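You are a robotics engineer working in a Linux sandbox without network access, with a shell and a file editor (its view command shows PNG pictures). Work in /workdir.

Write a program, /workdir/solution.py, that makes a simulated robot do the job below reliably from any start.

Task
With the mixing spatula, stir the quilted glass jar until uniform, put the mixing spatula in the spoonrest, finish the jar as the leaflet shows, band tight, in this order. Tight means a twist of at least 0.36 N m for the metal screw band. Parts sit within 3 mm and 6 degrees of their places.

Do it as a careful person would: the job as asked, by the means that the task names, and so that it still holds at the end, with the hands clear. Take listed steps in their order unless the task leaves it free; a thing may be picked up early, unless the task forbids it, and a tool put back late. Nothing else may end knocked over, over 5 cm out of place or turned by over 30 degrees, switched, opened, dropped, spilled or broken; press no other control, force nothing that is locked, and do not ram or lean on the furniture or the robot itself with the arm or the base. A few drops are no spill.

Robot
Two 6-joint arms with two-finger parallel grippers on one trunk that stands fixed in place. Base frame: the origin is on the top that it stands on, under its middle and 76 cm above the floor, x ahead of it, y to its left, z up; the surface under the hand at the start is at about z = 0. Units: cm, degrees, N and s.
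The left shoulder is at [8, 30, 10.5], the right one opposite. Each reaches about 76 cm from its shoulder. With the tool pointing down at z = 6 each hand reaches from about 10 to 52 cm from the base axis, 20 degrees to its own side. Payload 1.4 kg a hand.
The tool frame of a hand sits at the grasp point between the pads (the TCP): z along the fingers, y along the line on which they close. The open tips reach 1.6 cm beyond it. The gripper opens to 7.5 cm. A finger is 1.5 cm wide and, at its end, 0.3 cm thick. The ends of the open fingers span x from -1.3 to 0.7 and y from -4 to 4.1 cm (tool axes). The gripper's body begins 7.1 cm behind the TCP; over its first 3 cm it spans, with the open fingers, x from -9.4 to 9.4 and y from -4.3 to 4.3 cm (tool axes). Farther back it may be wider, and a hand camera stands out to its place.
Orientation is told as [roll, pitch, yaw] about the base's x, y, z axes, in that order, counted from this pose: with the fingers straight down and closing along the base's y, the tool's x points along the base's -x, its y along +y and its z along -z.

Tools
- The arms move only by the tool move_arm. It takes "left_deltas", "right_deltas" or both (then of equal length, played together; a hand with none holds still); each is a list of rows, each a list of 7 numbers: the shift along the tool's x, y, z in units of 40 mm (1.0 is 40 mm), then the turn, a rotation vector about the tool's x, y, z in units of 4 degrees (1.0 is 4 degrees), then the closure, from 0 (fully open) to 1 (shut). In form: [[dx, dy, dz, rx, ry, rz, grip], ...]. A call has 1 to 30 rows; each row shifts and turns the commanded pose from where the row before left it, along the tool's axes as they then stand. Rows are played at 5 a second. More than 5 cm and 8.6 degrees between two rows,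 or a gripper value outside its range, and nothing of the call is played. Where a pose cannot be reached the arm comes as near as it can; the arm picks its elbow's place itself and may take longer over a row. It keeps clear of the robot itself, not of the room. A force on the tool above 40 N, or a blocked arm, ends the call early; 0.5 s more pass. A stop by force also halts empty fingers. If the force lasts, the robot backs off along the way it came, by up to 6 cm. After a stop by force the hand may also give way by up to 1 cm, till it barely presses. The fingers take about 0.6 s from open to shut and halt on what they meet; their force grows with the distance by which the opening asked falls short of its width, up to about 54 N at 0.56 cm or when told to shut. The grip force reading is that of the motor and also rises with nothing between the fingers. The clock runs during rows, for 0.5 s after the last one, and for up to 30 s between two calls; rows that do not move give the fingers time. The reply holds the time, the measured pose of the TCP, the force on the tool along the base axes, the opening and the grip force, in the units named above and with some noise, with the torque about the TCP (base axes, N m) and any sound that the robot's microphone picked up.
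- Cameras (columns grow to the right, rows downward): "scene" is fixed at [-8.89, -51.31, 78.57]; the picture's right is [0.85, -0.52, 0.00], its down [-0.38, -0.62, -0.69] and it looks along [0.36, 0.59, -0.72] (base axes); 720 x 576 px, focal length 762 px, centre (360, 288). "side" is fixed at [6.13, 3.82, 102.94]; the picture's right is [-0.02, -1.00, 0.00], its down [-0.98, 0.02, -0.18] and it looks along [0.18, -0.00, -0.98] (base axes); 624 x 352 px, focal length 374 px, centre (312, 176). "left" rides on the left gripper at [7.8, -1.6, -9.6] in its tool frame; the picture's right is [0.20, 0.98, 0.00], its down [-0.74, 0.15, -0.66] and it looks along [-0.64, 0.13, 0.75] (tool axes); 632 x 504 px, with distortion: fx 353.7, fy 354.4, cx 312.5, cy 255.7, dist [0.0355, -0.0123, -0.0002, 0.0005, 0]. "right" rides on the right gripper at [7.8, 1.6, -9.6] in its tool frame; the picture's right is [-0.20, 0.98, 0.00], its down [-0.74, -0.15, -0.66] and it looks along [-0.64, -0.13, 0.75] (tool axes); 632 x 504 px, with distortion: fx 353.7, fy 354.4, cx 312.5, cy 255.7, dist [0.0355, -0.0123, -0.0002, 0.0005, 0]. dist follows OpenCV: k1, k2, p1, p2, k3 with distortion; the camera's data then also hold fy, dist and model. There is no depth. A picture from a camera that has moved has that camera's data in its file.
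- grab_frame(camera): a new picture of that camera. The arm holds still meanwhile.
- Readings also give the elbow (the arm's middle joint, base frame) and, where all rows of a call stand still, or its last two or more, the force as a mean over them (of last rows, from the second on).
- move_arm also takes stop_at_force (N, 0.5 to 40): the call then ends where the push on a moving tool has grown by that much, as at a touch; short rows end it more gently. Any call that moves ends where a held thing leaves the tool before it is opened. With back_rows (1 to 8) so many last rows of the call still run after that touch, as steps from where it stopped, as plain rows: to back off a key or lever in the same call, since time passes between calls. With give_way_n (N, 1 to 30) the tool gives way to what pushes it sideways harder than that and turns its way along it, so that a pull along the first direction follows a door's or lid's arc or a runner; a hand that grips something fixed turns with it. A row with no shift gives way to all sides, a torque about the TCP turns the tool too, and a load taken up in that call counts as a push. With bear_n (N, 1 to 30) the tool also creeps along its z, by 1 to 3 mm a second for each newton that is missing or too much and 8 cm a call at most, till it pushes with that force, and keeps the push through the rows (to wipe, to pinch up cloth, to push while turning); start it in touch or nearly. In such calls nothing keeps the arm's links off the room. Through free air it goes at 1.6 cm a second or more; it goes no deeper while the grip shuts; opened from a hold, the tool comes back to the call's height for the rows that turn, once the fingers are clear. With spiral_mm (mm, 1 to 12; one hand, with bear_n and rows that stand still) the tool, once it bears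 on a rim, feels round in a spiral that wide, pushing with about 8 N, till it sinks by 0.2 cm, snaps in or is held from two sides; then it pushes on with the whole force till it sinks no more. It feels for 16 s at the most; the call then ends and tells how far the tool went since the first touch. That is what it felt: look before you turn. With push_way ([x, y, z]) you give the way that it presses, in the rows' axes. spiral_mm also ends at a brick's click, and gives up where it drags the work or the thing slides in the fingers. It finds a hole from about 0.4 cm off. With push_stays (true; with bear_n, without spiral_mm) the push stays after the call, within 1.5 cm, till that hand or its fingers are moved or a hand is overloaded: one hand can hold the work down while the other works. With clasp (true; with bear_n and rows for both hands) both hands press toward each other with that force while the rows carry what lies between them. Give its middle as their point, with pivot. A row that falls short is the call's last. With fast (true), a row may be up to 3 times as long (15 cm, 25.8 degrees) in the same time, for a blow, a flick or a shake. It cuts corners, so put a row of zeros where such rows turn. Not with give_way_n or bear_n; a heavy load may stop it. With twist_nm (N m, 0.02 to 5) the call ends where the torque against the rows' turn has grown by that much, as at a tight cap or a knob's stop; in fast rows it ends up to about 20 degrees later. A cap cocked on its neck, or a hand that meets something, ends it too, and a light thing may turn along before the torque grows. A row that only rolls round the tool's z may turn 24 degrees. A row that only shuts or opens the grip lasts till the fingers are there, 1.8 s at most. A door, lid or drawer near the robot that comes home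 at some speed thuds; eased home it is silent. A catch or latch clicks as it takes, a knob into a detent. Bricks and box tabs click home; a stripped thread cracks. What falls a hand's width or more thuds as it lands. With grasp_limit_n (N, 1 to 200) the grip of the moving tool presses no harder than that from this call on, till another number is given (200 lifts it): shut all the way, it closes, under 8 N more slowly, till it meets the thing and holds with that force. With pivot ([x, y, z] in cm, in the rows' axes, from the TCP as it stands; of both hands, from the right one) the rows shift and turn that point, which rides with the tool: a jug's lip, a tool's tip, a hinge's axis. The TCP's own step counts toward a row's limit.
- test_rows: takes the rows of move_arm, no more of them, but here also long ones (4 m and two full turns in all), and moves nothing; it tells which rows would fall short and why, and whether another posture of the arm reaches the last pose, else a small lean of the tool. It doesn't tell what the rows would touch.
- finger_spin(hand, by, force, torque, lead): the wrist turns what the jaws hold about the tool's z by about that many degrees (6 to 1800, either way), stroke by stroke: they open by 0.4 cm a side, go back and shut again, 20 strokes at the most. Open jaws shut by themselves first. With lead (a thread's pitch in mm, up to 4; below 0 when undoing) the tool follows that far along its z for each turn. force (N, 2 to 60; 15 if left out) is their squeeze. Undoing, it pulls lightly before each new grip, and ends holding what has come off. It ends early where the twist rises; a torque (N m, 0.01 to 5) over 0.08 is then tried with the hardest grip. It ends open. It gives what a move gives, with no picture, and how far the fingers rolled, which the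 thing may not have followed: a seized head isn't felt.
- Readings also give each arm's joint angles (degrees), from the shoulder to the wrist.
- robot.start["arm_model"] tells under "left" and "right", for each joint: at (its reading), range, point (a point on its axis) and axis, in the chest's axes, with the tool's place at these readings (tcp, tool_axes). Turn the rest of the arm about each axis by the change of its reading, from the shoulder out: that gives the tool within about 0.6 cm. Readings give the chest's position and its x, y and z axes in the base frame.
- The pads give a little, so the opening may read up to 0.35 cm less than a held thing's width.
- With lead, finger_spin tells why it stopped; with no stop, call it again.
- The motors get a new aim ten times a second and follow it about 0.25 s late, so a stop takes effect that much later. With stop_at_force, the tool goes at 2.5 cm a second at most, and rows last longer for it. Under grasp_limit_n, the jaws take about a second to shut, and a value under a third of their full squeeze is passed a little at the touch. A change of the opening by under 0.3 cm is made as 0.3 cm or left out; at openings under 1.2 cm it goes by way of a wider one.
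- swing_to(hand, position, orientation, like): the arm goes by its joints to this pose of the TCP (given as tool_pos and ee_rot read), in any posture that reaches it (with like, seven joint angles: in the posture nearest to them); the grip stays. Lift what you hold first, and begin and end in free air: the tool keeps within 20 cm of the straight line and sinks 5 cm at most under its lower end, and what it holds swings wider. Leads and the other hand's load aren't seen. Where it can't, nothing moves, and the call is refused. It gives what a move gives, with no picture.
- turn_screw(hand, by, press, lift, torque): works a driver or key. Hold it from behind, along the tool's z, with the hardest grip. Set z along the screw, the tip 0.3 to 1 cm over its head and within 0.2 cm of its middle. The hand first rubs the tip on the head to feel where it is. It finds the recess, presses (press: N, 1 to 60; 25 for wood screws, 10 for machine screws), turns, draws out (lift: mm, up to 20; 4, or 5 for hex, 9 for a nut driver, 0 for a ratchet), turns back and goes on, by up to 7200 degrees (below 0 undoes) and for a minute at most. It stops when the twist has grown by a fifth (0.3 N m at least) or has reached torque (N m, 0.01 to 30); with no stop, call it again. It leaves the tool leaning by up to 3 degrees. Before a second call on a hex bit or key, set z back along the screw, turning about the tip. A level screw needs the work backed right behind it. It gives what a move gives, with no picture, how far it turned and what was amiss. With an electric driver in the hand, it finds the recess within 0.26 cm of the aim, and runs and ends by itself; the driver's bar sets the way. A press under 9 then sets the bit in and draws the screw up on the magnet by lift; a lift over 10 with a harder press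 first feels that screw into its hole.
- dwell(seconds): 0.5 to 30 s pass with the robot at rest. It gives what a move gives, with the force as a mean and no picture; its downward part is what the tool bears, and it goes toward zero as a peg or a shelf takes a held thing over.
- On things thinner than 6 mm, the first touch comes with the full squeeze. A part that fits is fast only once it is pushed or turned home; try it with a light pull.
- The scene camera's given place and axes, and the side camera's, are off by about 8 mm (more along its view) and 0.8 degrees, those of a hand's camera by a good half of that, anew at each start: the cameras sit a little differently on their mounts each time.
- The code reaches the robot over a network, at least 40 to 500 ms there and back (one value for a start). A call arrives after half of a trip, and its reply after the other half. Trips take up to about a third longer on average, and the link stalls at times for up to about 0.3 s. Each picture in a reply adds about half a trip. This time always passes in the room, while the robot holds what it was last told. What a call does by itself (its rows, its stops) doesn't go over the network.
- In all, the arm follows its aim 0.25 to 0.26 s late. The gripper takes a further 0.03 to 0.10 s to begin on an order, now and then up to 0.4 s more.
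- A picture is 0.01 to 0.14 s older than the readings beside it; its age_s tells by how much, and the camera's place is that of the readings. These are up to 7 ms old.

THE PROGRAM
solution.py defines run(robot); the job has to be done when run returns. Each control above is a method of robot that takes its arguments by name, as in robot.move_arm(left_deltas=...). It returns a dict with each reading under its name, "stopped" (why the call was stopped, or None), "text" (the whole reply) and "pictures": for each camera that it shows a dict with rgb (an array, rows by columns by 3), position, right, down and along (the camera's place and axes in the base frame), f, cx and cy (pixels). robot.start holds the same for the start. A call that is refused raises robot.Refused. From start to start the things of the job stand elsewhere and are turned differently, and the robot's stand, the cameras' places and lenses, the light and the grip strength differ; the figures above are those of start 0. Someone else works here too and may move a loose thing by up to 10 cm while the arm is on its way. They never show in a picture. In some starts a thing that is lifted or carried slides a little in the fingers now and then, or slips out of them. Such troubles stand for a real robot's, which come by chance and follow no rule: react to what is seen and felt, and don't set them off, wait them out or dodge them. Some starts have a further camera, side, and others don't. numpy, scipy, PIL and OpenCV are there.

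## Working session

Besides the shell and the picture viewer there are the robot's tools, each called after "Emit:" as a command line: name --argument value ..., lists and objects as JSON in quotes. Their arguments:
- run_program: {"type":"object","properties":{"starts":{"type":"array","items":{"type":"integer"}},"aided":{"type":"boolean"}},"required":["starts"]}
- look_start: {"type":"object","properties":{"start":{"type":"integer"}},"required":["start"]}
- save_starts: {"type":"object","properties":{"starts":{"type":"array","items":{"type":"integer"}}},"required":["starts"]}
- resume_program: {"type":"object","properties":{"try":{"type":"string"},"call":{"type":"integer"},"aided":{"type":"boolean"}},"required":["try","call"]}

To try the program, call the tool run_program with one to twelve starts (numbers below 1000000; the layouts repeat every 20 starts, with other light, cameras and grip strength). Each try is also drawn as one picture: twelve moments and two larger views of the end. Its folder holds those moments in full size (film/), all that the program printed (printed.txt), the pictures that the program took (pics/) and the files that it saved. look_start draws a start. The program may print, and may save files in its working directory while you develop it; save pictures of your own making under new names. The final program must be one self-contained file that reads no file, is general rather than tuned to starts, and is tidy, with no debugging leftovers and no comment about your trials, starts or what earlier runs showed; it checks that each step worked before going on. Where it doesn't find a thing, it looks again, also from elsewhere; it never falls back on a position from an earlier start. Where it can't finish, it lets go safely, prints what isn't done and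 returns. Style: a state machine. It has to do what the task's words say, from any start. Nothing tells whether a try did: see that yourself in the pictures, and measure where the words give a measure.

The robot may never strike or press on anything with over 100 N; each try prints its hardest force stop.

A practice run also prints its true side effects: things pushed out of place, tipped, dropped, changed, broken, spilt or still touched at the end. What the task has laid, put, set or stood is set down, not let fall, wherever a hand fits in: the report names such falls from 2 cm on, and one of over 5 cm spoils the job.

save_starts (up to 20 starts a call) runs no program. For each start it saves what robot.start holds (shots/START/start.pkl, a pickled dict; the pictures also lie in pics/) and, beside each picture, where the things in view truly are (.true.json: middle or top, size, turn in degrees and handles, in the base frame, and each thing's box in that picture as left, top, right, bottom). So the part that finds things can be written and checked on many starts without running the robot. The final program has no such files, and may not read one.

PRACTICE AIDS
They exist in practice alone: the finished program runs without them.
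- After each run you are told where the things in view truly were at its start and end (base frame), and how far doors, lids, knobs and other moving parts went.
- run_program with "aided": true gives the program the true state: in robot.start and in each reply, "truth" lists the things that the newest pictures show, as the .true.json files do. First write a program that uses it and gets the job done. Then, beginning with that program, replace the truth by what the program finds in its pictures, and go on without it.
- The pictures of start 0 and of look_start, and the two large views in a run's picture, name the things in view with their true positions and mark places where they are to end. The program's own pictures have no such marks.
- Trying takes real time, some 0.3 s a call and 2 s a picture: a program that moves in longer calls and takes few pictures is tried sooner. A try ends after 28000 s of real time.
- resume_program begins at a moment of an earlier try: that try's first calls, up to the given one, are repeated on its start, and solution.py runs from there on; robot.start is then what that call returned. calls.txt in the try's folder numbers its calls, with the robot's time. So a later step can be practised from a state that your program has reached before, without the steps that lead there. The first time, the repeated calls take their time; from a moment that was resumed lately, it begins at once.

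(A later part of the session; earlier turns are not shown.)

Emit:
run_program --starts '[12,15,16,17,18,19,5,14]' --aided true

```text
start 12: the program ran to its end; ended at 1031 s after 485 calls; force stops 0; side effects: jar label is still touched; picture: runs/056_start12/film.png
truly, at the start (base frame, cm): mixing spatula middle [15.8, -14.9, 0.3], turned 12.0 degrees; quilted glass jar middle [31.1, 5.1, 5.1], turned -90.0 degrees; spoonrest inside top [42.0, -7.5, 0.4], turned -90.0 degrees; flat metal lid middle [21.3, 14.4, 2.1], turned -111.0 degrees; round scrub label middle [43.4, 30.4, 3.9], turned -90.0 degrees; jar collar middle [42.2, 12.1, 1.7], turned -90.0 degrees; small wooden scoop middle [46.6, 24.0, 4.5], turned -90.0 degrees; essential oil vial middle [46.6, 18.5, 3.6], turned -90.0 degrees; metal screw band middle [28.5, 24.9, 0.8], turned -60.0 degrees; jar finishing board middle [43.0, 19.5, 2.0], turned -90.0 degrees; lid middle [33.5, 41.5, 7.5], turned -80.0 degrees; vanilla cap middle [26.0, 34.5, 9.8], turned -78.0 degrees; lavender oil bottle middle [33.5, 41.5, 4.0], turned -80.0 degrees; medium measuring spoon middle [30.9, -25.0, 0.6], turned 7.0 degrees; small measuring spoon middle [29.1, -29.9, 0.5], turned -2.0 degrees; vanilla extract bottle middle [26.0, 34.5, 5.1], turned -78.0 degrees
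truly, at the end (base frame, cm): mixing spatula middle [41.9, -7.6, 0.7], turned 90.0 degrees; quilted glass jar middle [31.0, 5.1, 5.1], turned -93.0 degrees; spoonrest inside top [42.0, -7.5, 0.4], turned -90.0 degrees; flat metal lid middle [31.0, 5.1, 10.2], turned -7.0 degrees; round scrub label middle [30.0, 26.5, 15.8], turned 1.0 degrees; jar collar middle [42.2, 12.0, 1.7], turned -90.0 degrees; small wooden scoop middle [46.7, 23.9, 4.5], turned -91.0 degrees; essential oil vial middle [46.7, 18.4, 3.6], turned -90.0 degrees; metal screw band middle [31.0, 5.1, 9.7], turned 98.0 degrees; vanilla cap middle [26.0, 34.5, 9.8], turned -78.0 degrees; vanilla extract bottle middle [26.0, 34.5, 5.1], turned -78.0 degrees; lid middle [33.5, 41.5, 7.5], turned -80.0 degrees; lavender oil bottle middle [33.5, 41.5, 4.0], turned -80.0 degrees; small measuring spoon middle [29.1, -29.9, 0.5], turned -2.0 degrees; medium measuring spoon middle [30.9, -25.0, 0.6], turned 7.0 degrees; lid middle [30.0, 48.5, 7.5], turned -105.0 degrees
truly, parts that move: kitchen scale tare button slides from 0 (shut) to 2 (open) mm: -0 at the start, -0 to -0 on the way, -0 at the end
! stick the label on 263  the label is not in the hand
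! take the label 275  the label is no longer where it was
! take the label 343  the label is nowhere to be seen
! take the label 411  the label is nowhere to be seen
! take the label 479  the label is nowhere to be seen
Not done: take the label; stick the label on; smooth the label; take the collar; fit the collar; seat the collar; take the scoop; stand the scoop in its ear; take the vial; stand the vial in its ear

start 15: the program ran to its end; ended at 456 s after 244 calls; force stops 0; side effects: none; picture: runs/056_start15/film.png
truly, at the start (base frame, cm): mixing spatula middle [22.6, -16.6, 0.3], turned -19.0 degrees; quilted glass jar middle [31.1, 5.1, 5.1], turned -90.0 degrees; spoonrest inside top [42.0, -7.5, 0.4], turned -90.0 degrees; flat metal lid middle [25.3, 14.9, 2.1], turned -106.0 degrees; round scrub label middle [43.4, 30.4, 3.9], turned -90.0 degrees; jar collar middle [42.2, 12.1, 1.7], turned -90.0 degrees; small wooden scoop middle [46.6, 24.0, 4.5], turned -90.0 degrees; essential oil vial middle [46.6, 18.5, 3.6], turned -90.0 degrees; metal screw band middle [28.5, 24.9, 0.8], turned -60.0 degrees; jar finishing board middle [43.0, 19.5, 2.0], turned -90.0 degrees; lid middle [33.5, 41.5, 7.5], turned -80.0 degrees; vanilla cap middle [26.0, 34.5, 9.8], turned -78.0 degrees; medium measuring spoon middle [30.9, -25.0, 0.6], turned 7.0 degrees; small measuring spoon middle [29.1, -29.9, 0.5], turned -2.0 degrees; lavender oil bottle middle [33.5, 41.5, 4.0], turned -80.0 degrees; vanilla extract bottle middle [26.0, 34.5, 5.1], turned -78.0 degrees
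truly, at the end (base frame, cm): mixing spatula middle [41.7, -7.6, 0.7], turned 89.0 degrees; quilted glass jar middle [31.1, 5.1, 5.1], turned -91.0 degrees; spoonrest inside top [41.8, -7.5, 0.4], turned -91.0 degrees; flat metal lid middle [30.1, 4.4, 10.2], turned -116.0 degrees; round scrub label middle [43.4, 30.4, 3.9], turned -90.0 degrees; jar collar middle [42.2, 12.1, 1.7], turned -90.0 degrees; small wooden scoop middle [46.6, 24.0, 4.5], turned -90.0 degrees; essential oil vial middle [46.6, 18.5, 3.6], turned -90.0 degrees; metal screw band middle [28.8, 24.8, 0.8], turned -60.0 degrees; vanilla cap middle [26.0, 34.5, 9.8], turned -78.0 degrees; vanilla extract bottle middle [26.0, 34.5, 5.1], turned -78.0 degrees; lid middle [33.5, 41.5, 7.5], turned -80.0 degrees; small measuring spoon middle [29.1, -29.9, 0.5], turned -2.0 degrees; medium measuring spoon middle [30.9, -25.0, 0.6], turned 7.0 degrees; lavender oil bottle middle [33.5, 41.5, 4.0], turned -80.0 degrees; lid middle [30.0, 48.5, 7.5], turned -105.0 degrees
truly, parts that move: kitchen scale tare button slides from 0 (shut) to 2 (open) mm: -0 at the start, -0 to -0 on the way, -0 at the end
! take the spatula 68  the spatula is no longer where it was
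! start the band 192  the band did not go over the lid
! start the band 204  the band did not go over the lid
! start the band 216  the band did not go over the lid
! start the band 228  the band did not go over the lid
Not done: start the band; tighten the band; square the jar; take the label; stick the label on; smooth the label; take the collar; fit the collar; seat the collar; take the scoop; stand the scoop in its ear; take the vial; stand the vial in its ear

start 16: the program ran to its end; ended at 539 s after 279 calls; force stops 0; side effects: none; picture: runs/056_start16/film.png
truly, at the start (base frame, cm): mixing spatula middle [21.4, -16.1, 0.3], turned 4.0 degrees; quilted glass jar middle [31.1, 5.1, 5.1], turned -90.0 degrees; spoonrest inside top [42.0, -7.5, 0.4], turned -90.0 degrees; flat metal lid middle [23.2, 14.7, 2.1], turned -66.0 degrees; round scrub label middle [43.4, 30.4, 3.9], turned -90.0 degrees; jar collar middle [42.2, 12.1, 1.7], turned -90.0 degrees; small wooden scoop middle [46.6, 24.0, 4.5], turned -90.0 degrees; essential oil vial middle [46.6, 18.5, 3.6], turned -90.0 degrees; metal screw band middle [28.5, 24.9, 0.8], turned -60.0 degrees; jar finishing board middle [43.0, 19.5, 2.0], turned -90.0 degrees; lid middle [33.5, 41.5, 7.5], turned -80.0 degrees; vanilla cap middle [26.0, 34.5, 9.8], turned -78.0 degrees; medium measuring spoon middle [30.9, -25.0, 0.6], turned 7.0 degrees; small measuring spoon middle [29.1, -29.9, 0.5], turned -2.0 degrees; lavender oil bottle middle [33.5, 41.5, 4.0], turned -80.0 degrees; vanilla extract bottle middle [26.0, 34.5, 5.1], turned -78.0 degrees
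truly, at the end (base frame, cm): mixing spatula middle [42.3, -6.8, 0.7], turned 91.0 degrees; quilted glass jar middle [30.7, 1.3, 5.1], turned 123.0 degrees; spoonrest inside top [41.9, -7.5, 0.4], turned -90.0 degrees; flat metal lid middle [30.2, 2.4, 10.2], turned -175.0 degrees; round scrub label middle [43.4, 30.4, 3.9], turned -90.0 degrees; jar collar middle [42.2, 12.1, 1.7], turned -90.0 degrees; small wooden scoop middle [46.6, 24.0, 4.5], turned -90.0 degrees; essential oil vial middle [46.6, 18.5, 3.6], turned -90.0 degrees; metal screw band middle [30.1, 2.6, 10.6], turned -80.0 degrees; vanilla cap middle [26.0, 34.5, 9.8], turned -78.0 degrees; vanilla extract bottle middle [26.0, 34.5, 5.1], turned -78.0 degrees; lid middle [33.5, 41.5, 7.5], turned -80.0 degrees; small measuring spoon middle [29.1, -29.9, 0.5], turned -2.0 degrees; medium measuring spoon middle [30.9, -25.0, 0.6], turned 7.0 degrees; lavender oil bottle middle [33.5, 41.5, 4.0], turned -80.0 degrees; lid middle [30.0, 48.5, 7.5], turned -105.0 degrees
truly, parts that move: kitchen scale tare button slides from 0 (shut) to 2 (open) mm: -0 at the start, -0 to -0 on the way, -0 at the end
! start the band 176  the band is no longer where it was
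! take the band 201  the band is no longer where it was
! take the band 225  the band is no longer where it was
! take the band 249  the band is no longer where it was
! take the band 273  the band is no longer where it was
Not done: take the band; start the band; tighten the band; square the jar; take the label; stick the label on; smooth the label; take the collar; fit the collar; seat the collar; take the scoop; stand the scoop in its ear; take the vial; stand the vial in its ear

start 17: the program ran to its end; ended at 990 s after 493 calls; force stops 0; side effects: none; picture: runs/056_start17/film.png
truly, at the start (base frame, cm): mixing spatula middle [18.4, -19.3, 0.3], turned 0.0 degrees; quilted glass jar middle [31.1, 5.1, 5.1], turned -90.0 degrees; spoonrest inside top [42.0, -7.5, 0.4], turned -90.0 degrees; flat metal lid middle [22.0, 14.5, 2.1], turned -95.0 degrees; round scrub label middle [43.4, 30.4, 3.9], turned -90.0 degrees; jar collar middle [42.2, 12.1, 1.7], turned -90.0 degrees; small wooden scoop middle [46.6, 24.0, 4.5], turned -90.0 degrees; essential oil vial middle [46.6, 18.5, 3.6], turned -90.0 degrees; metal screw band middle [28.5, 24.9, 0.8], turned -60.0 degrees; jar finishing board middle [43.0, 19.5, 2.0], turned -90.0 degrees; lid middle [33.5, 41.5, 7.5], turned -80.0 degrees; vanilla cap middle [26.0, 34.5, 9.8], turned -78.0 degrees; medium measuring spoon middle [30.9, -25.0, 0.6], turned 7.0 degrees; small measuring spoon middle [29.1, -29.9, 0.5], turned -2.0 degrees; lavender oil bottle middle [33.5, 41.5, 4.0], turned -80.0 degrees; vanilla extract bottle middle [26.0, 34.5, 5.1], turned -78.0 degrees
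truly, at the end (base frame, cm): mixing spatula middle [41.9, -7.1, 0.7], turned 88.0 degrees; quilted glass jar middle [31.2, 5.3, 5.1], turned -88.0 degrees; spoonrest inside top [41.9, -7.5, 0.4], turned -91.0 degrees; flat metal lid middle [31.2, 5.3, 10.2], turned -112.0 degrees; round scrub label middle [24.7, 5.5, 0.0], turned -77.0 degrees; jar collar middle [42.2, 12.0, 1.7], turned -90.0 degrees; small wooden scoop middle [46.6, 23.9, 4.5], turned -90.0 degrees; essential oil vial middle [46.6, 18.4, 3.6], turned -90.0 degrees; metal screw band middle [31.2, 5.3, 9.7], turned 19.0 degrees; vanilla cap middle [26.0, 34.5, 9.8], turned -78.0 degrees; vanilla extract bottle middle [26.0, 34.5, 5.1], turned -78.0 degrees; lid middle [33.5, 41.5, 7.5], turned -80.0 degrees; small measuring spoon middle [29.1, -29.9, 0.5], turned -2.0 degrees; medium measuring spoon middle [30.9, -25.0, 0.6], turned 7.0 degrees; lavender oil bottle middle [33.5, 41.5, 4.0], turned -80.0 degrees; lid middle [30.0, 48.5, 7.5], turned -105.0 degrees
truly, parts that move: kitchen scale tare button slides from 0 (shut) to 2 (open) mm: -0 at the start, -0 to -0 on the way, -0 at the end
! stick the label on 271  the label is not in the hand
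! take the label 283  the label is no longer where it was
! take the label 351  the label is nowhere to be seen
! take the label 419  the label is nowhere to be seen
! take the label 487  the label is nowhere to be seen
Not done: take the label; stick the label on; smooth the label; take the collar; fit the collar; seat the collar; take the scoop; stand the scoop in its ear; take the vial; stand the vial in its ear

start 18: the program ran to its end; ended at 932 s after 502 calls; force stops 0; side effects: none; picture: runs/056_start18/film.png
truly, at the start (base frame, cm): mixing spatula middle [24.2, -15.8, 0.3], turned 6.0 degrees; quilted glass jar middle [31.1, 5.1, 5.1], turned -90.0 degrees; spoonrest inside top [42.0, -7.5, 0.4], turned -90.0 degrees; flat metal lid middle [23.6, 14.2, 2.1], turned -82.0 degrees; round scrub label middle [43.4, 30.4, 3.9], turned -90.0 degrees; jar collar middle [42.2, 12.1, 1.7], turned -90.0 degrees; small wooden scoop middle [46.6, 24.0, 4.5], turned -90.0 degrees; essential oil vial middle [46.6, 18.5, 3.6], turned -90.0 degrees; metal screw band middle [28.5, 24.9, 0.8], turned -60.0 degrees; jar finishing board middle [43.0, 19.5, 2.0], turned -90.0 degrees; lid middle [33.5, 41.5, 7.5], turned -80.0 degrees; vanilla cap middle [26.0, 34.5, 9.8], turned -78.0 degrees; medium measuring spoon middle [30.9, -25.0, 0.6], turned 7.0 degrees; small measuring spoon middle [29.1, -29.9, 0.5], turned -2.0 degrees; lavender oil bottle middle [33.5, 41.5, 4.0], turned -80.0 degrees; vanilla extract bottle middle [26.0, 34.5, 5.1], turned -78.0 degrees
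truly, at the end (base frame, cm): mixing spatula middle [42.4, -6.9, 0.7], turned 91.0 degrees; quilted glass jar middle [31.0, 6.2, 5.1], turned -94.0 degrees; spoonrest inside top [41.9, -5.5, 0.5], turned -93.0 degrees; flat metal lid middle [31.0, 6.2, 10.2], turned -94.0 degrees; round scrub label middle [29.5, 26.0, 17.0], turned 0.0 degrees; jar collar middle [42.3, 12.0, 1.7], turned -91.0 degrees; small wooden scoop middle [46.9, 23.8, 4.5], turned -95.0 degrees; essential oil vial middle [46.8, 18.4, 3.6], turned -91.0 degrees; metal screw band middle [31.0, 6.2, 9.7], turned 6.0 degrees; vanilla cap middle [26.0, 34.5, 9.8], turned -78.0 degrees; vanilla extract bottle middle [26.0, 34.5, 5.1], turned -78.0 degrees; lid middle [33.5, 41.5, 7.5], turned -80.0 degrees; small measuring spoon middle [29.1, -29.9, 0.5], turned -2.0 degrees; medium measuring spoon middle [30.9, -25.0, 0.6], turned 7.0 degrees; lavender oil bottle middle [33.5, 41.5, 4.0], turned -80.0 degrees; lid middle [30.0, 48.5, 7.5], turned -105.0 degrees
truly, parts that move: kitchen scale tare button slides from 0 (shut) to 2 (open) mm: -0 at the start, -0 to -0 on the way, -0 at the end
! tighten the band 228  the left arm stopped: out of reach
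! stick the label on 280  the label is not in the hand
! take the label 292  the label is no longer where it was
! take the label 360  the label is nowhere to be seen
! take the label 428  the label is nowhere to be seen
! take the label 496  the label is nowhere to be seen
Not done: take the label; stick the label on; smooth the label; take the collar; fit the collar; seat the collar; take the scoop; stand the scoop in its ear; take the vial; stand the vial in its ear

start 19: the program ran to its end; ended at 1066 s after 476 calls; force stops 0; side effects: none; picture: runs/056_start19/film.png
truly, at the start (base frame, cm): mixing spatula middle [23.8, -18.1, 0.3], turned 2.0 degrees; quilted glass jar middle [31.1, 5.1, 5.1], turned -90.0 degrees; spoonrest inside top [42.0, -7.5, 0.4], turned -90.0 degrees; flat metal lid middle [21.3, 15.6, 2.1], turned -88.0 degrees; round scrub label middle [43.4, 30.4, 3.9], turned -90.0 degrees; jar collar middle [42.2, 12.1, 1.7], turned -90.0 degrees; small wooden scoop middle [46.6, 24.0, 4.5], turned -90.0 degrees; essential oil vial middle [46.6, 18.5, 3.6], turned -90.0 degrees; metal screw band middle [28.5, 24.9, 0.8], turned -60.0 degrees; jar finishing board middle [43.0, 19.5, 2.0], turned -90.0 degrees; lid middle [33.5, 41.5, 7.5], turned -80.0 degrees; vanilla cap middle [26.0, 34.5, 9.8], turned -78.0 degrees; medium measuring spoon middle [30.9, -25.0, 0.6], turned 7.0 degrees; small measuring spoon middle [29.1, -29.9, 0.5], turned -2.0 degrees; lavender oil bottle middle [33.5, 41.5, 4.0], turned -80.0 degrees; vanilla extract bottle middle [26.0, 34.5, 5.1], turned -78.0 degrees
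truly, at the end (base frame, cm): mixing spatula middle [42.1, -6.9, 0.7], turned 91.0 degrees; quilted glass jar middle [31.3, 5.3, 5.1], turned -91.0 degrees; spoonrest inside top [41.9, -7.5, 0.4], turned -90.0 degrees; flat metal lid middle [31.3, 5.2, 10.2], turned -79.0 degrees; round scrub label middle [25.6, 5.7, 0.0], turned -30.0 degrees; jar collar middle [42.2, 12.0, 1.7], turned -90.0 degrees; small wooden scoop middle [46.6, 23.9, 4.5], turned -90.0 degrees; essential oil vial middle [46.6, 18.4, 3.6], turned -90.0 degrees; metal screw band middle [31.3, 5.3, 9.7], turned 32.0 degrees; vanilla cap middle [26.0, 34.5, 9.8], turned -78.0 degrees; vanilla extract bottle middle [26.0, 34.5, 5.1], turned -78.0 degrees; lid middle [33.5, 41.5, 7.5], turned -80.0 degrees; small measuring spoon middle [29.1, -29.9, 0.5], turned -2.0 degrees; medium measuring spoon middle [30.9, -25.0, 0.6], turned 7.0 degrees; lavender oil bottle middle [33.5, 41.5, 4.0], turned -80.0 degrees; lid middle [30.0, 48.5, 7.5], turned -105.0 degrees
truly, parts that move: kitchen scale tare button slides from 0 (shut) to 2 (open) mm: -0 at the start, -0 to -0 on the way, -0 at the end
! stick the label on 254  the label is not in the hand
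! take the label 266  the label is no longer where it was
! take the label 334  the label is nowhere to be seen
! take the label 402  the label is nowhere to be seen
! take the label 470  the label is nowhere to be seen
Not done: take the label; stick the label on; smooth the label; take the collar; fit the collar; seat the collar; take the scoop; stand the scoop in its ear; take the vial; stand the vial in its ear

start 5: the program ran to its end; ended at 871 s after 429 calls; force stops 0; side effects: none; picture: runs/056_start5/film.png
truly, at the start (base frame, cm): mixing spatula middle [17.8, -17.6, 0.3], turned -2.0 degrees; quilted glass jar middle [31.1, 5.1, 5.1], turned -90.0 degrees; spoonrest inside top [42.0, -7.5, 0.4], turned -90.0 degrees; flat metal lid middle [24.4, 15.5, 2.1], turned -77.0 degrees; round scrub label middle [43.4, 30.4, 3.9], turned -90.0 degrees; jar collar middle [42.2, 12.1, 1.7], turned -90.0 degrees; small wooden scoop middle [46.6, 24.0, 4.5], turned -90.0 degrees; essential oil vial middle [46.6, 18.5, 3.6], turned -90.0 degrees; metal screw band middle [28.5, 24.9, 0.8], turned -60.0 degrees; jar finishing board middle [43.0, 19.5, 2.0], turned -90.0 degrees; lid middle [33.5, 41.5, 7.5], turned -80.0 degrees; vanilla cap middle [26.0, 34.5, 9.8], turned -78.0 degrees; medium measuring spoon middle [30.9, -25.0, 0.6], turned 7.0 degrees; small measuring spoon middle [29.1, -29.9, 0.5], turned -2.0 degrees; lavender oil bottle middle [33.5, 41.5, 4.0], turned -80.0 degrees; vanilla extract bottle middle [26.0, 34.5, 5.1], turned -78.0 degrees
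truly, at the end (base frame, cm): mixing spatula middle [41.8, -7.7, 0.7], turned 90.0 degrees; quilted glass jar middle [30.7, 5.3, 5.1], turned -105.0 degrees; spoonrest inside top [42.0, -7.5, 0.4], turned -90.0 degrees; flat metal lid middle [30.7, 5.4, 10.2], turned -97.0 degrees; round scrub label middle [30.7, 5.2, 10.4], turned -96.0 degrees; jar collar middle [30.7, 5.3, 10.0], turned -93.0 degrees; small wooden scoop middle [30.4, 0.4, 10.1], turned -93.0 degrees; essential oil vial middle [30.9, 10.2, 9.8], turned -89.0 degrees; metal screw band middle [30.7, 5.3, 9.7], turned 84.0 degrees; vanilla cap middle [26.0, 34.5, 9.8], turned -78.0 degrees; vanilla extract bottle middle [26.0, 34.5, 5.1], turned -78.0 degrees; lid middle [33.5, 41.5, 7.5], turned -80.0 degrees; small measuring spoon middle [29.1, -29.9, 0.5], turned -2.0 degrees; medium measuring spoon middle [30.9, -25.0, 0.6], turned 7.0 degrees; lavender oil bottle middle [33.5, 41.5, 4.0], turned -80.0 degrees; lid middle [30.0, 48.5, 7.5], turned -105.0 degrees
truly, parts that move: kitchen scale tare button slides from 0 (shut) to 2 (open) mm: -0 at the start, -0 to -0 on the way, -0 at the end
! stir 94  the spatula slipped out of the hand
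The jar is finished.

start 14: the program ran to its end; ended at 1024 s after 536 calls; force stops 0; side effects: none; picture: runs/056_start14/film.png
truly, at the start (base frame, cm): mixing spatula middle [14.2, -15.1, 0.3], turned 22.0 degrees; quilted glass jar middle [31.1, 5.1, 5.1], turned -90.0 degrees; spoonrest inside top [42.0, -7.5, 0.4], turned -90.0 degrees; flat metal lid middle [20.1, 19.4, 2.1], turned -91.0 degrees; round scrub label middle [43.4, 30.4, 3.9], turned -90.0 degrees; jar collar middle [42.2, 12.1, 1.7], turned -90.0 degrees; small wooden scoop middle [46.6, 24.0, 4.5], turned -90.0 degrees; essential oil vial middle [46.6, 18.5, 3.6], turned -90.0 degrees; metal screw band middle [28.5, 24.9, 0.8], turned -60.0 degrees; jar finishing board middle [43.0, 19.5, 2.0], turned -90.0 degrees; lid middle [33.5, 41.5, 7.5], turned -80.0 degrees; vanilla cap middle [26.0, 34.5, 9.8], turned -78.0 degrees; medium measuring spoon middle [30.9, -25.0, 0.6], turned 7.0 degrees; small measuring spoon middle [29.1, -29.9, 0.5], turned -2.0 degrees; lavender oil bottle middle [33.5, 41.5, 4.0], turned -80.0 degrees; vanilla extract bottle middle [26.0, 34.5, 5.1], turned -78.0 degrees
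truly, at the end (base frame, cm): mixing spatula middle [42.7, -7.0, 0.7], turned 89.0 degrees; quilted glass jar middle [31.2, 5.1, 5.1], turned -97.0 degrees; spoonrest inside top [42.0, -7.5, 0.4], turned -90.0 degrees; flat metal lid middle [31.2, 5.1, 10.2], turned -109.0 degrees; round scrub label middle [29.5, 26.3, 16.2], turned 1.0 degrees; jar collar middle [42.2, 12.0, 1.7], turned -90.0 degrees; small wooden scoop middle [46.6, 23.9, 4.5], turned -90.0 degrees; essential oil vial middle [46.6, 18.4, 3.6], turned -90.0 degrees; metal screw band middle [31.2, 5.1, 9.7], turned 31.0 degrees; vanilla cap middle [26.0, 34.5, 9.8], turned -78.0 degrees; vanilla extract bottle middle [26.0, 34.5, 5.1], turned -78.0 degrees; lid middle [33.5, 41.5, 7.5], turned -80.0 degrees; small measuring spoon middle [29.1, -29.9, 0.5], turned -2.0 degrees; lavender oil bottle middle [33.5, 41.5, 4.0], turned -80.0 degrees; medium measuring spoon middle [30.9, -25.0, 0.6], turned 7.0 degrees; lid middle [30.0, 48.5, 7.5], turned -105.0 degrees
! take the spatula 85  the right hand cannot get at the spatula
! stick the label on 314  the label is not in the hand
! take the label 326  the label is no longer where it was
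! take the label 394  the label is nowhere to be seen
! take the label 462  the label is nowhere to be seen
! take the label 530  the label is nowhere to be seen
Not done: take the label; stick the label on; smooth the label; take the collar; fit the collar; seat the collar; take the scoop; stand the scoop in its ear; take the vial; stand the vial in its ear
```

```bash
cd /workdir; for s in 15 16; do echo "## $s"; grep -v '^#\|find' runs/056_start$s/log.txt | sed -n '/== take the lid/,$p' | cut -c1-130 | head -60; done
```

```text
## 15
== take the lid call 131 t 256.6 05:27:48
   fit 34 lid  ['l134'] [24.86 15.14  1.8 ] y10 t0 q0.85 d0.36 T [25.3, 14.9, 2.1] 
   fit 35 lid  ['l136'] [24.84 15.05  1.85] y10 t0 q0.82 d0.10 T [25.3, 14.9, 2.1] 
   land 139 [-0.06  0.   -0.08]
   shut 140 6.65 [-0.8  0.2  0.1]
== lay the lid on call 141 t 271.6 05:28:07
   fit 36 lid _held ['l144'] [33.48 11.86 12.74] y-0 t1 q0.87 d0.09 T [33.7, 11.5, 13.1] 1
   fit 37 jar  ['l144'] [30.8   5.31 -0.63] y0 t0 q0.63 d0.34 T [31.1, 5.1, 5.1] 
   land 148 [-0.02  0.    0.41]
   shut 150 6.68 [-0.1 -0.2  1.9]
      ~ 151 lid [30.9  5.1 10.2] y-116 t0
   fit 38 lid  ['l153'] [30.73  5.38  9.91] y-0 t0 q0.74 d0.26 T [30.9, 5.1, 10.2] 
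== centre the lid call 154 t 292.5 05:28:49
   fit 39 lid  ['l156'] [30.75  5.37 10.  ] y0 t0 q0.74 d0.15 T [30.9, 5.1, 10.2] 
   land 158 [-0.04  0.12 -0.04]
   shut 159 6.68 [ 0.  -0.4  0.8]
   shut 161 6.68 [-0.4 -0.1  1. ]
   fit 40 lid  ['l165'] [30.63  5.29  9.95] y0 t0 q0.61 d0.16 T [30.9, 5.1, 10.2] 
   land 168 [-0.1   0.14 -0.07]
   shut 169 6.68 [ 0.8 -0.6  1.4]
   shut 171 6.68 [0.  0.2 1. ]
      ~ 172 lid [30.6  5.1 10.2] y-117 t0
== take the band call 174 t 327.4 05:29:38
   fit 41 band  ['l177'] [27.87 25.02 -0.46] y-30 t0 q0.73 d0.22 T [28.5, 24.9, 0.8] 
   fit 42 band  ['l179'] [27.85 25.   -0.43] y-30 t0 q0.68 d0.04 T [28.5, 24.9, 0.8] 
   land 183 [-0.05 -0.09 -0.01]
   shut 185 7.17 [ 0.5 -0.2 -0.2]
== start the band call 186 t 347.2 05:29:58
   fit 43 band _held ['l188'] [29.83 12.22 12.6 ] y40 t1 q0.79 d0.18 T [30.1, 12.0, 13.7] 1
   fit 44 lid  ['l188'] [30.31  5.33 10.13] y0 t0 q0.72 d0.41 T [30.6, 5.1, 10.2] 
   hook 192 0.4
!! start the band 192 the band did not go over the lid
== take the band call 197 t 368.0 05:30:37
== start the band call 197 t 368.0 05:30:37
   fit 45 band _held ['l200'] [29.78 12.2  12.66] y40 t1 q0.78 d0.01 T [30.0, 12.0, 13.7] 1
   fit 46 lid  ['l200'] [30.49  5.37 10.2 ] y0 t0 q0.67 d0.38 T [30.7, 5.2, 10.2] 
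      ~ 203 lid [30.2  4.8 10.3] y-116 t1
   hook 204 0.18
!! start the band 204 the band did not go over the lid
== take the band call 209 t 389.3 05:31:21
== start the band call 209 t 389.3 05:31:21
   fit 47 band _held ['l212'] [29.87 12.31 12.76] y40 t1 q0.74 d0.01 T [30.2, 12.1, 13.8] 1
   fit 48 lid  ['l212'] [29.88  4.98 10.09] y0 t0 q0.67 d0.76 T [30.1, 4.8, 10.2] 
      ~ 215 lid [30.3  4.3 10.2] y-116 t1
   hook 216 0.14
!! start the band 216 the band did not go over the lid
== take the band call 221 t 410.6 05:32:05
== start the band call 221 t 410.6 05:32:05
   fit 49 band _held ['l224'] [29.41 11.94 12.75] y39 t1 q0.78 d0.01 T [29.7, 11.7, 13.8] 1
   fit 50 lid  ['l224'] [30.01  4.54 10.11] y0 t0 q0.67 d0.52 T [30.2, 4.3, 10.2] 
   hook 228 0.28
!! start the band 228 the band did not go over the lid
   land 237 [ 0.2  -0.05  0.5 ]
   shut 239 7.24 [-0.3 -0.2  1.6]
      ~ 240 band [28.8 24.8  0.8] y-60 t0
   fit 51 band  ['l242'] [28.17 24.92 -0.64] y-30 t0 q0.66 d0.40 T [28.8, 24.8, 0.8] 
end call 244 t 455.9 05:33:25 support [np.int64(2361), np.int64(2236)]
## 16
== take the lid call 108 t 218.2 05:26:50
   fit 29 lid  ['l111'] [24.   14.87  1.7 ] y0 t0 q0.78 d0.25 T [23.2, 14.7, 2.1] 
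   fit 30 lid  ['l113'] [23.97 14.85  1.74] y0 t0 q0.84 d0.06 T [23.2, 14.7, 2.1] 
   land 116 [0.01 0.02 0.01]
   shut 117 6.66 [-0.8  1.   1.2]
== lay the lid on call 118 t 234.3 05:27:20
   fit 31 lid _held ['l121'] [34.58 11.76 12.71] y1 t1 q0.84 d0.08 T [33.6, 11.4, 13.2] 1
   fit 32 jar  ['l121'] [32.01  5.33 -0.66] y0 t0 q0.57 d0.26 T [31.1, 5.1, 5.1] 
   land 125 [ 0.08 -0.02  0.08]
   shut 127 6.7 [-0.2  0.3 -0.1]
      ~ 128 lid [31.1  5.  10.2] y-65 t0
   fit 33 lid  ['l130'] [32.07  5.31  9.72] y1 t0 q0.80 d0.11 T [31.1, 5.0, 10.2] 
== centre the lid call 131 t 255.9 05:28:17
   fit 34 lid  ['l133'] [32.1   5.33  9.74] y0 t0 q0.78 d0.09 T [31.1, 5.0, 10.2] 
   land 135 [-0.01  0.04  0.12]
   shut 136 6.7 [-0.2 -0.9  0.4]
   shut 138 6.7 [-0.  -0.1  1.8]
   fit 35 lid  ['l142'] [32.06  5.12  9.68] y0 t0 q0.56 d0.22 T [31.1, 5.1, 10.2] 
   land 146 [ 0.06 -0.06  0.12]
   shut 147 6.66 [-0.8 -0.1  1.4]
   shut 149 6.7 [-0.7  0.2  1.5]
      ~ 150 lid [30.9  5.2 10.2] y-65 t0
== take the band call 152 t 292.2 05:29:26
   fit 36 band  ['l155'] [29.15 25.01 -0.74] y-30 t0 q0.62 d0.30 T [28.5, 24.9, 0.8] 
   fit 37 band  ['l157'] [29.1  24.98 -0.53] y-30 t0 q0.61 d0.21 T [28.5, 24.9, 0.8] 
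   land 160 [0.02 0.02 0.17]
   shut 162 7.18 [ 1.  -0.6  0.1]
== start the band call 163 t 312.0 05:30:01
   fit 38 band _held ['l165'] [31.07 11.81 12.43] y41 t3 q0.64 d0.21 T [30.4, 11.6, 13.7] 1
   fit 39 lid  ['l165'] [31.69  5.35 10.03] y0 t0 q0.76 d0.53 T [30.9, 5.2, 10.2] 
   hook 169 0.6
      ~ 171 jar [30.4  1.9  5.3] y121 t6
      ~ 171 lid [30.5  2.5 10.4] y146 t6
      ~ 172 lid [30.8  2.7 10.5] y147 t7
      ~ 173 jar [30.6  2.7  5.5] y122 t14
      ~ 173 lid [30.8  4.1 10.5] y148 t14
   shut 173 7.25 [-0.3 -1.1  1.9]
      ~ 174 jar [30.7  1.3  5.1] y123 t0
      ~ 174 lid [30.4  2.2 10.2] y-177 t0
      ~ 174 band [30.3  2.5 10.6] y-81 t17
      ~ 175 lid [30.2  2.4 10.2] y-175 t0
   fit 40 band  ['l176'] [30.88  3.13  8.74] y0 t0 q0.49 d2.39 T [30.1, 2.6, 10.6] 16
!! start the band 176 the band is no longer where it was
== take the band call 181 t 348.8 05:31:54
   fit 43 band  ['l201'] [43.14 30.1   0.76] y40 t0 q0.30 d2.06 T [30.1, 2.6, 10.6] 16
!! take the band 201 the band is no longer where it was
== take the band call 205 t 396.8 05:33:24
   fit 46 band  ['l225'] [44.93 30.88  0.25] y-10 t0 q0.28 d0.52 T [30.1, 2.6, 10.6] 16
!! take the band 225 the band is no longer where it was
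== take the band call 229 t 441.9 05:34:40
   fit 49 band  ['l249'] [44.5  30.94  0.56] y40 t0 q0.29 d0.64 T [30.1, 2.6, 10.6] 16
!! take the band 249 the band is no longer where it was
== take the band call 253 t 487.1 05:35:57
   fit 52 band  ['l273'] [45.05 32.17  0.68] y40 t0 q0.24 d0.63 T [30.1, 2.6, 10.6] 16
!! take the band 273 the band is no longer where it was
end call 279 t 538.5 05:37:29 support [np.int64(3761), np.int64(3212)]
```

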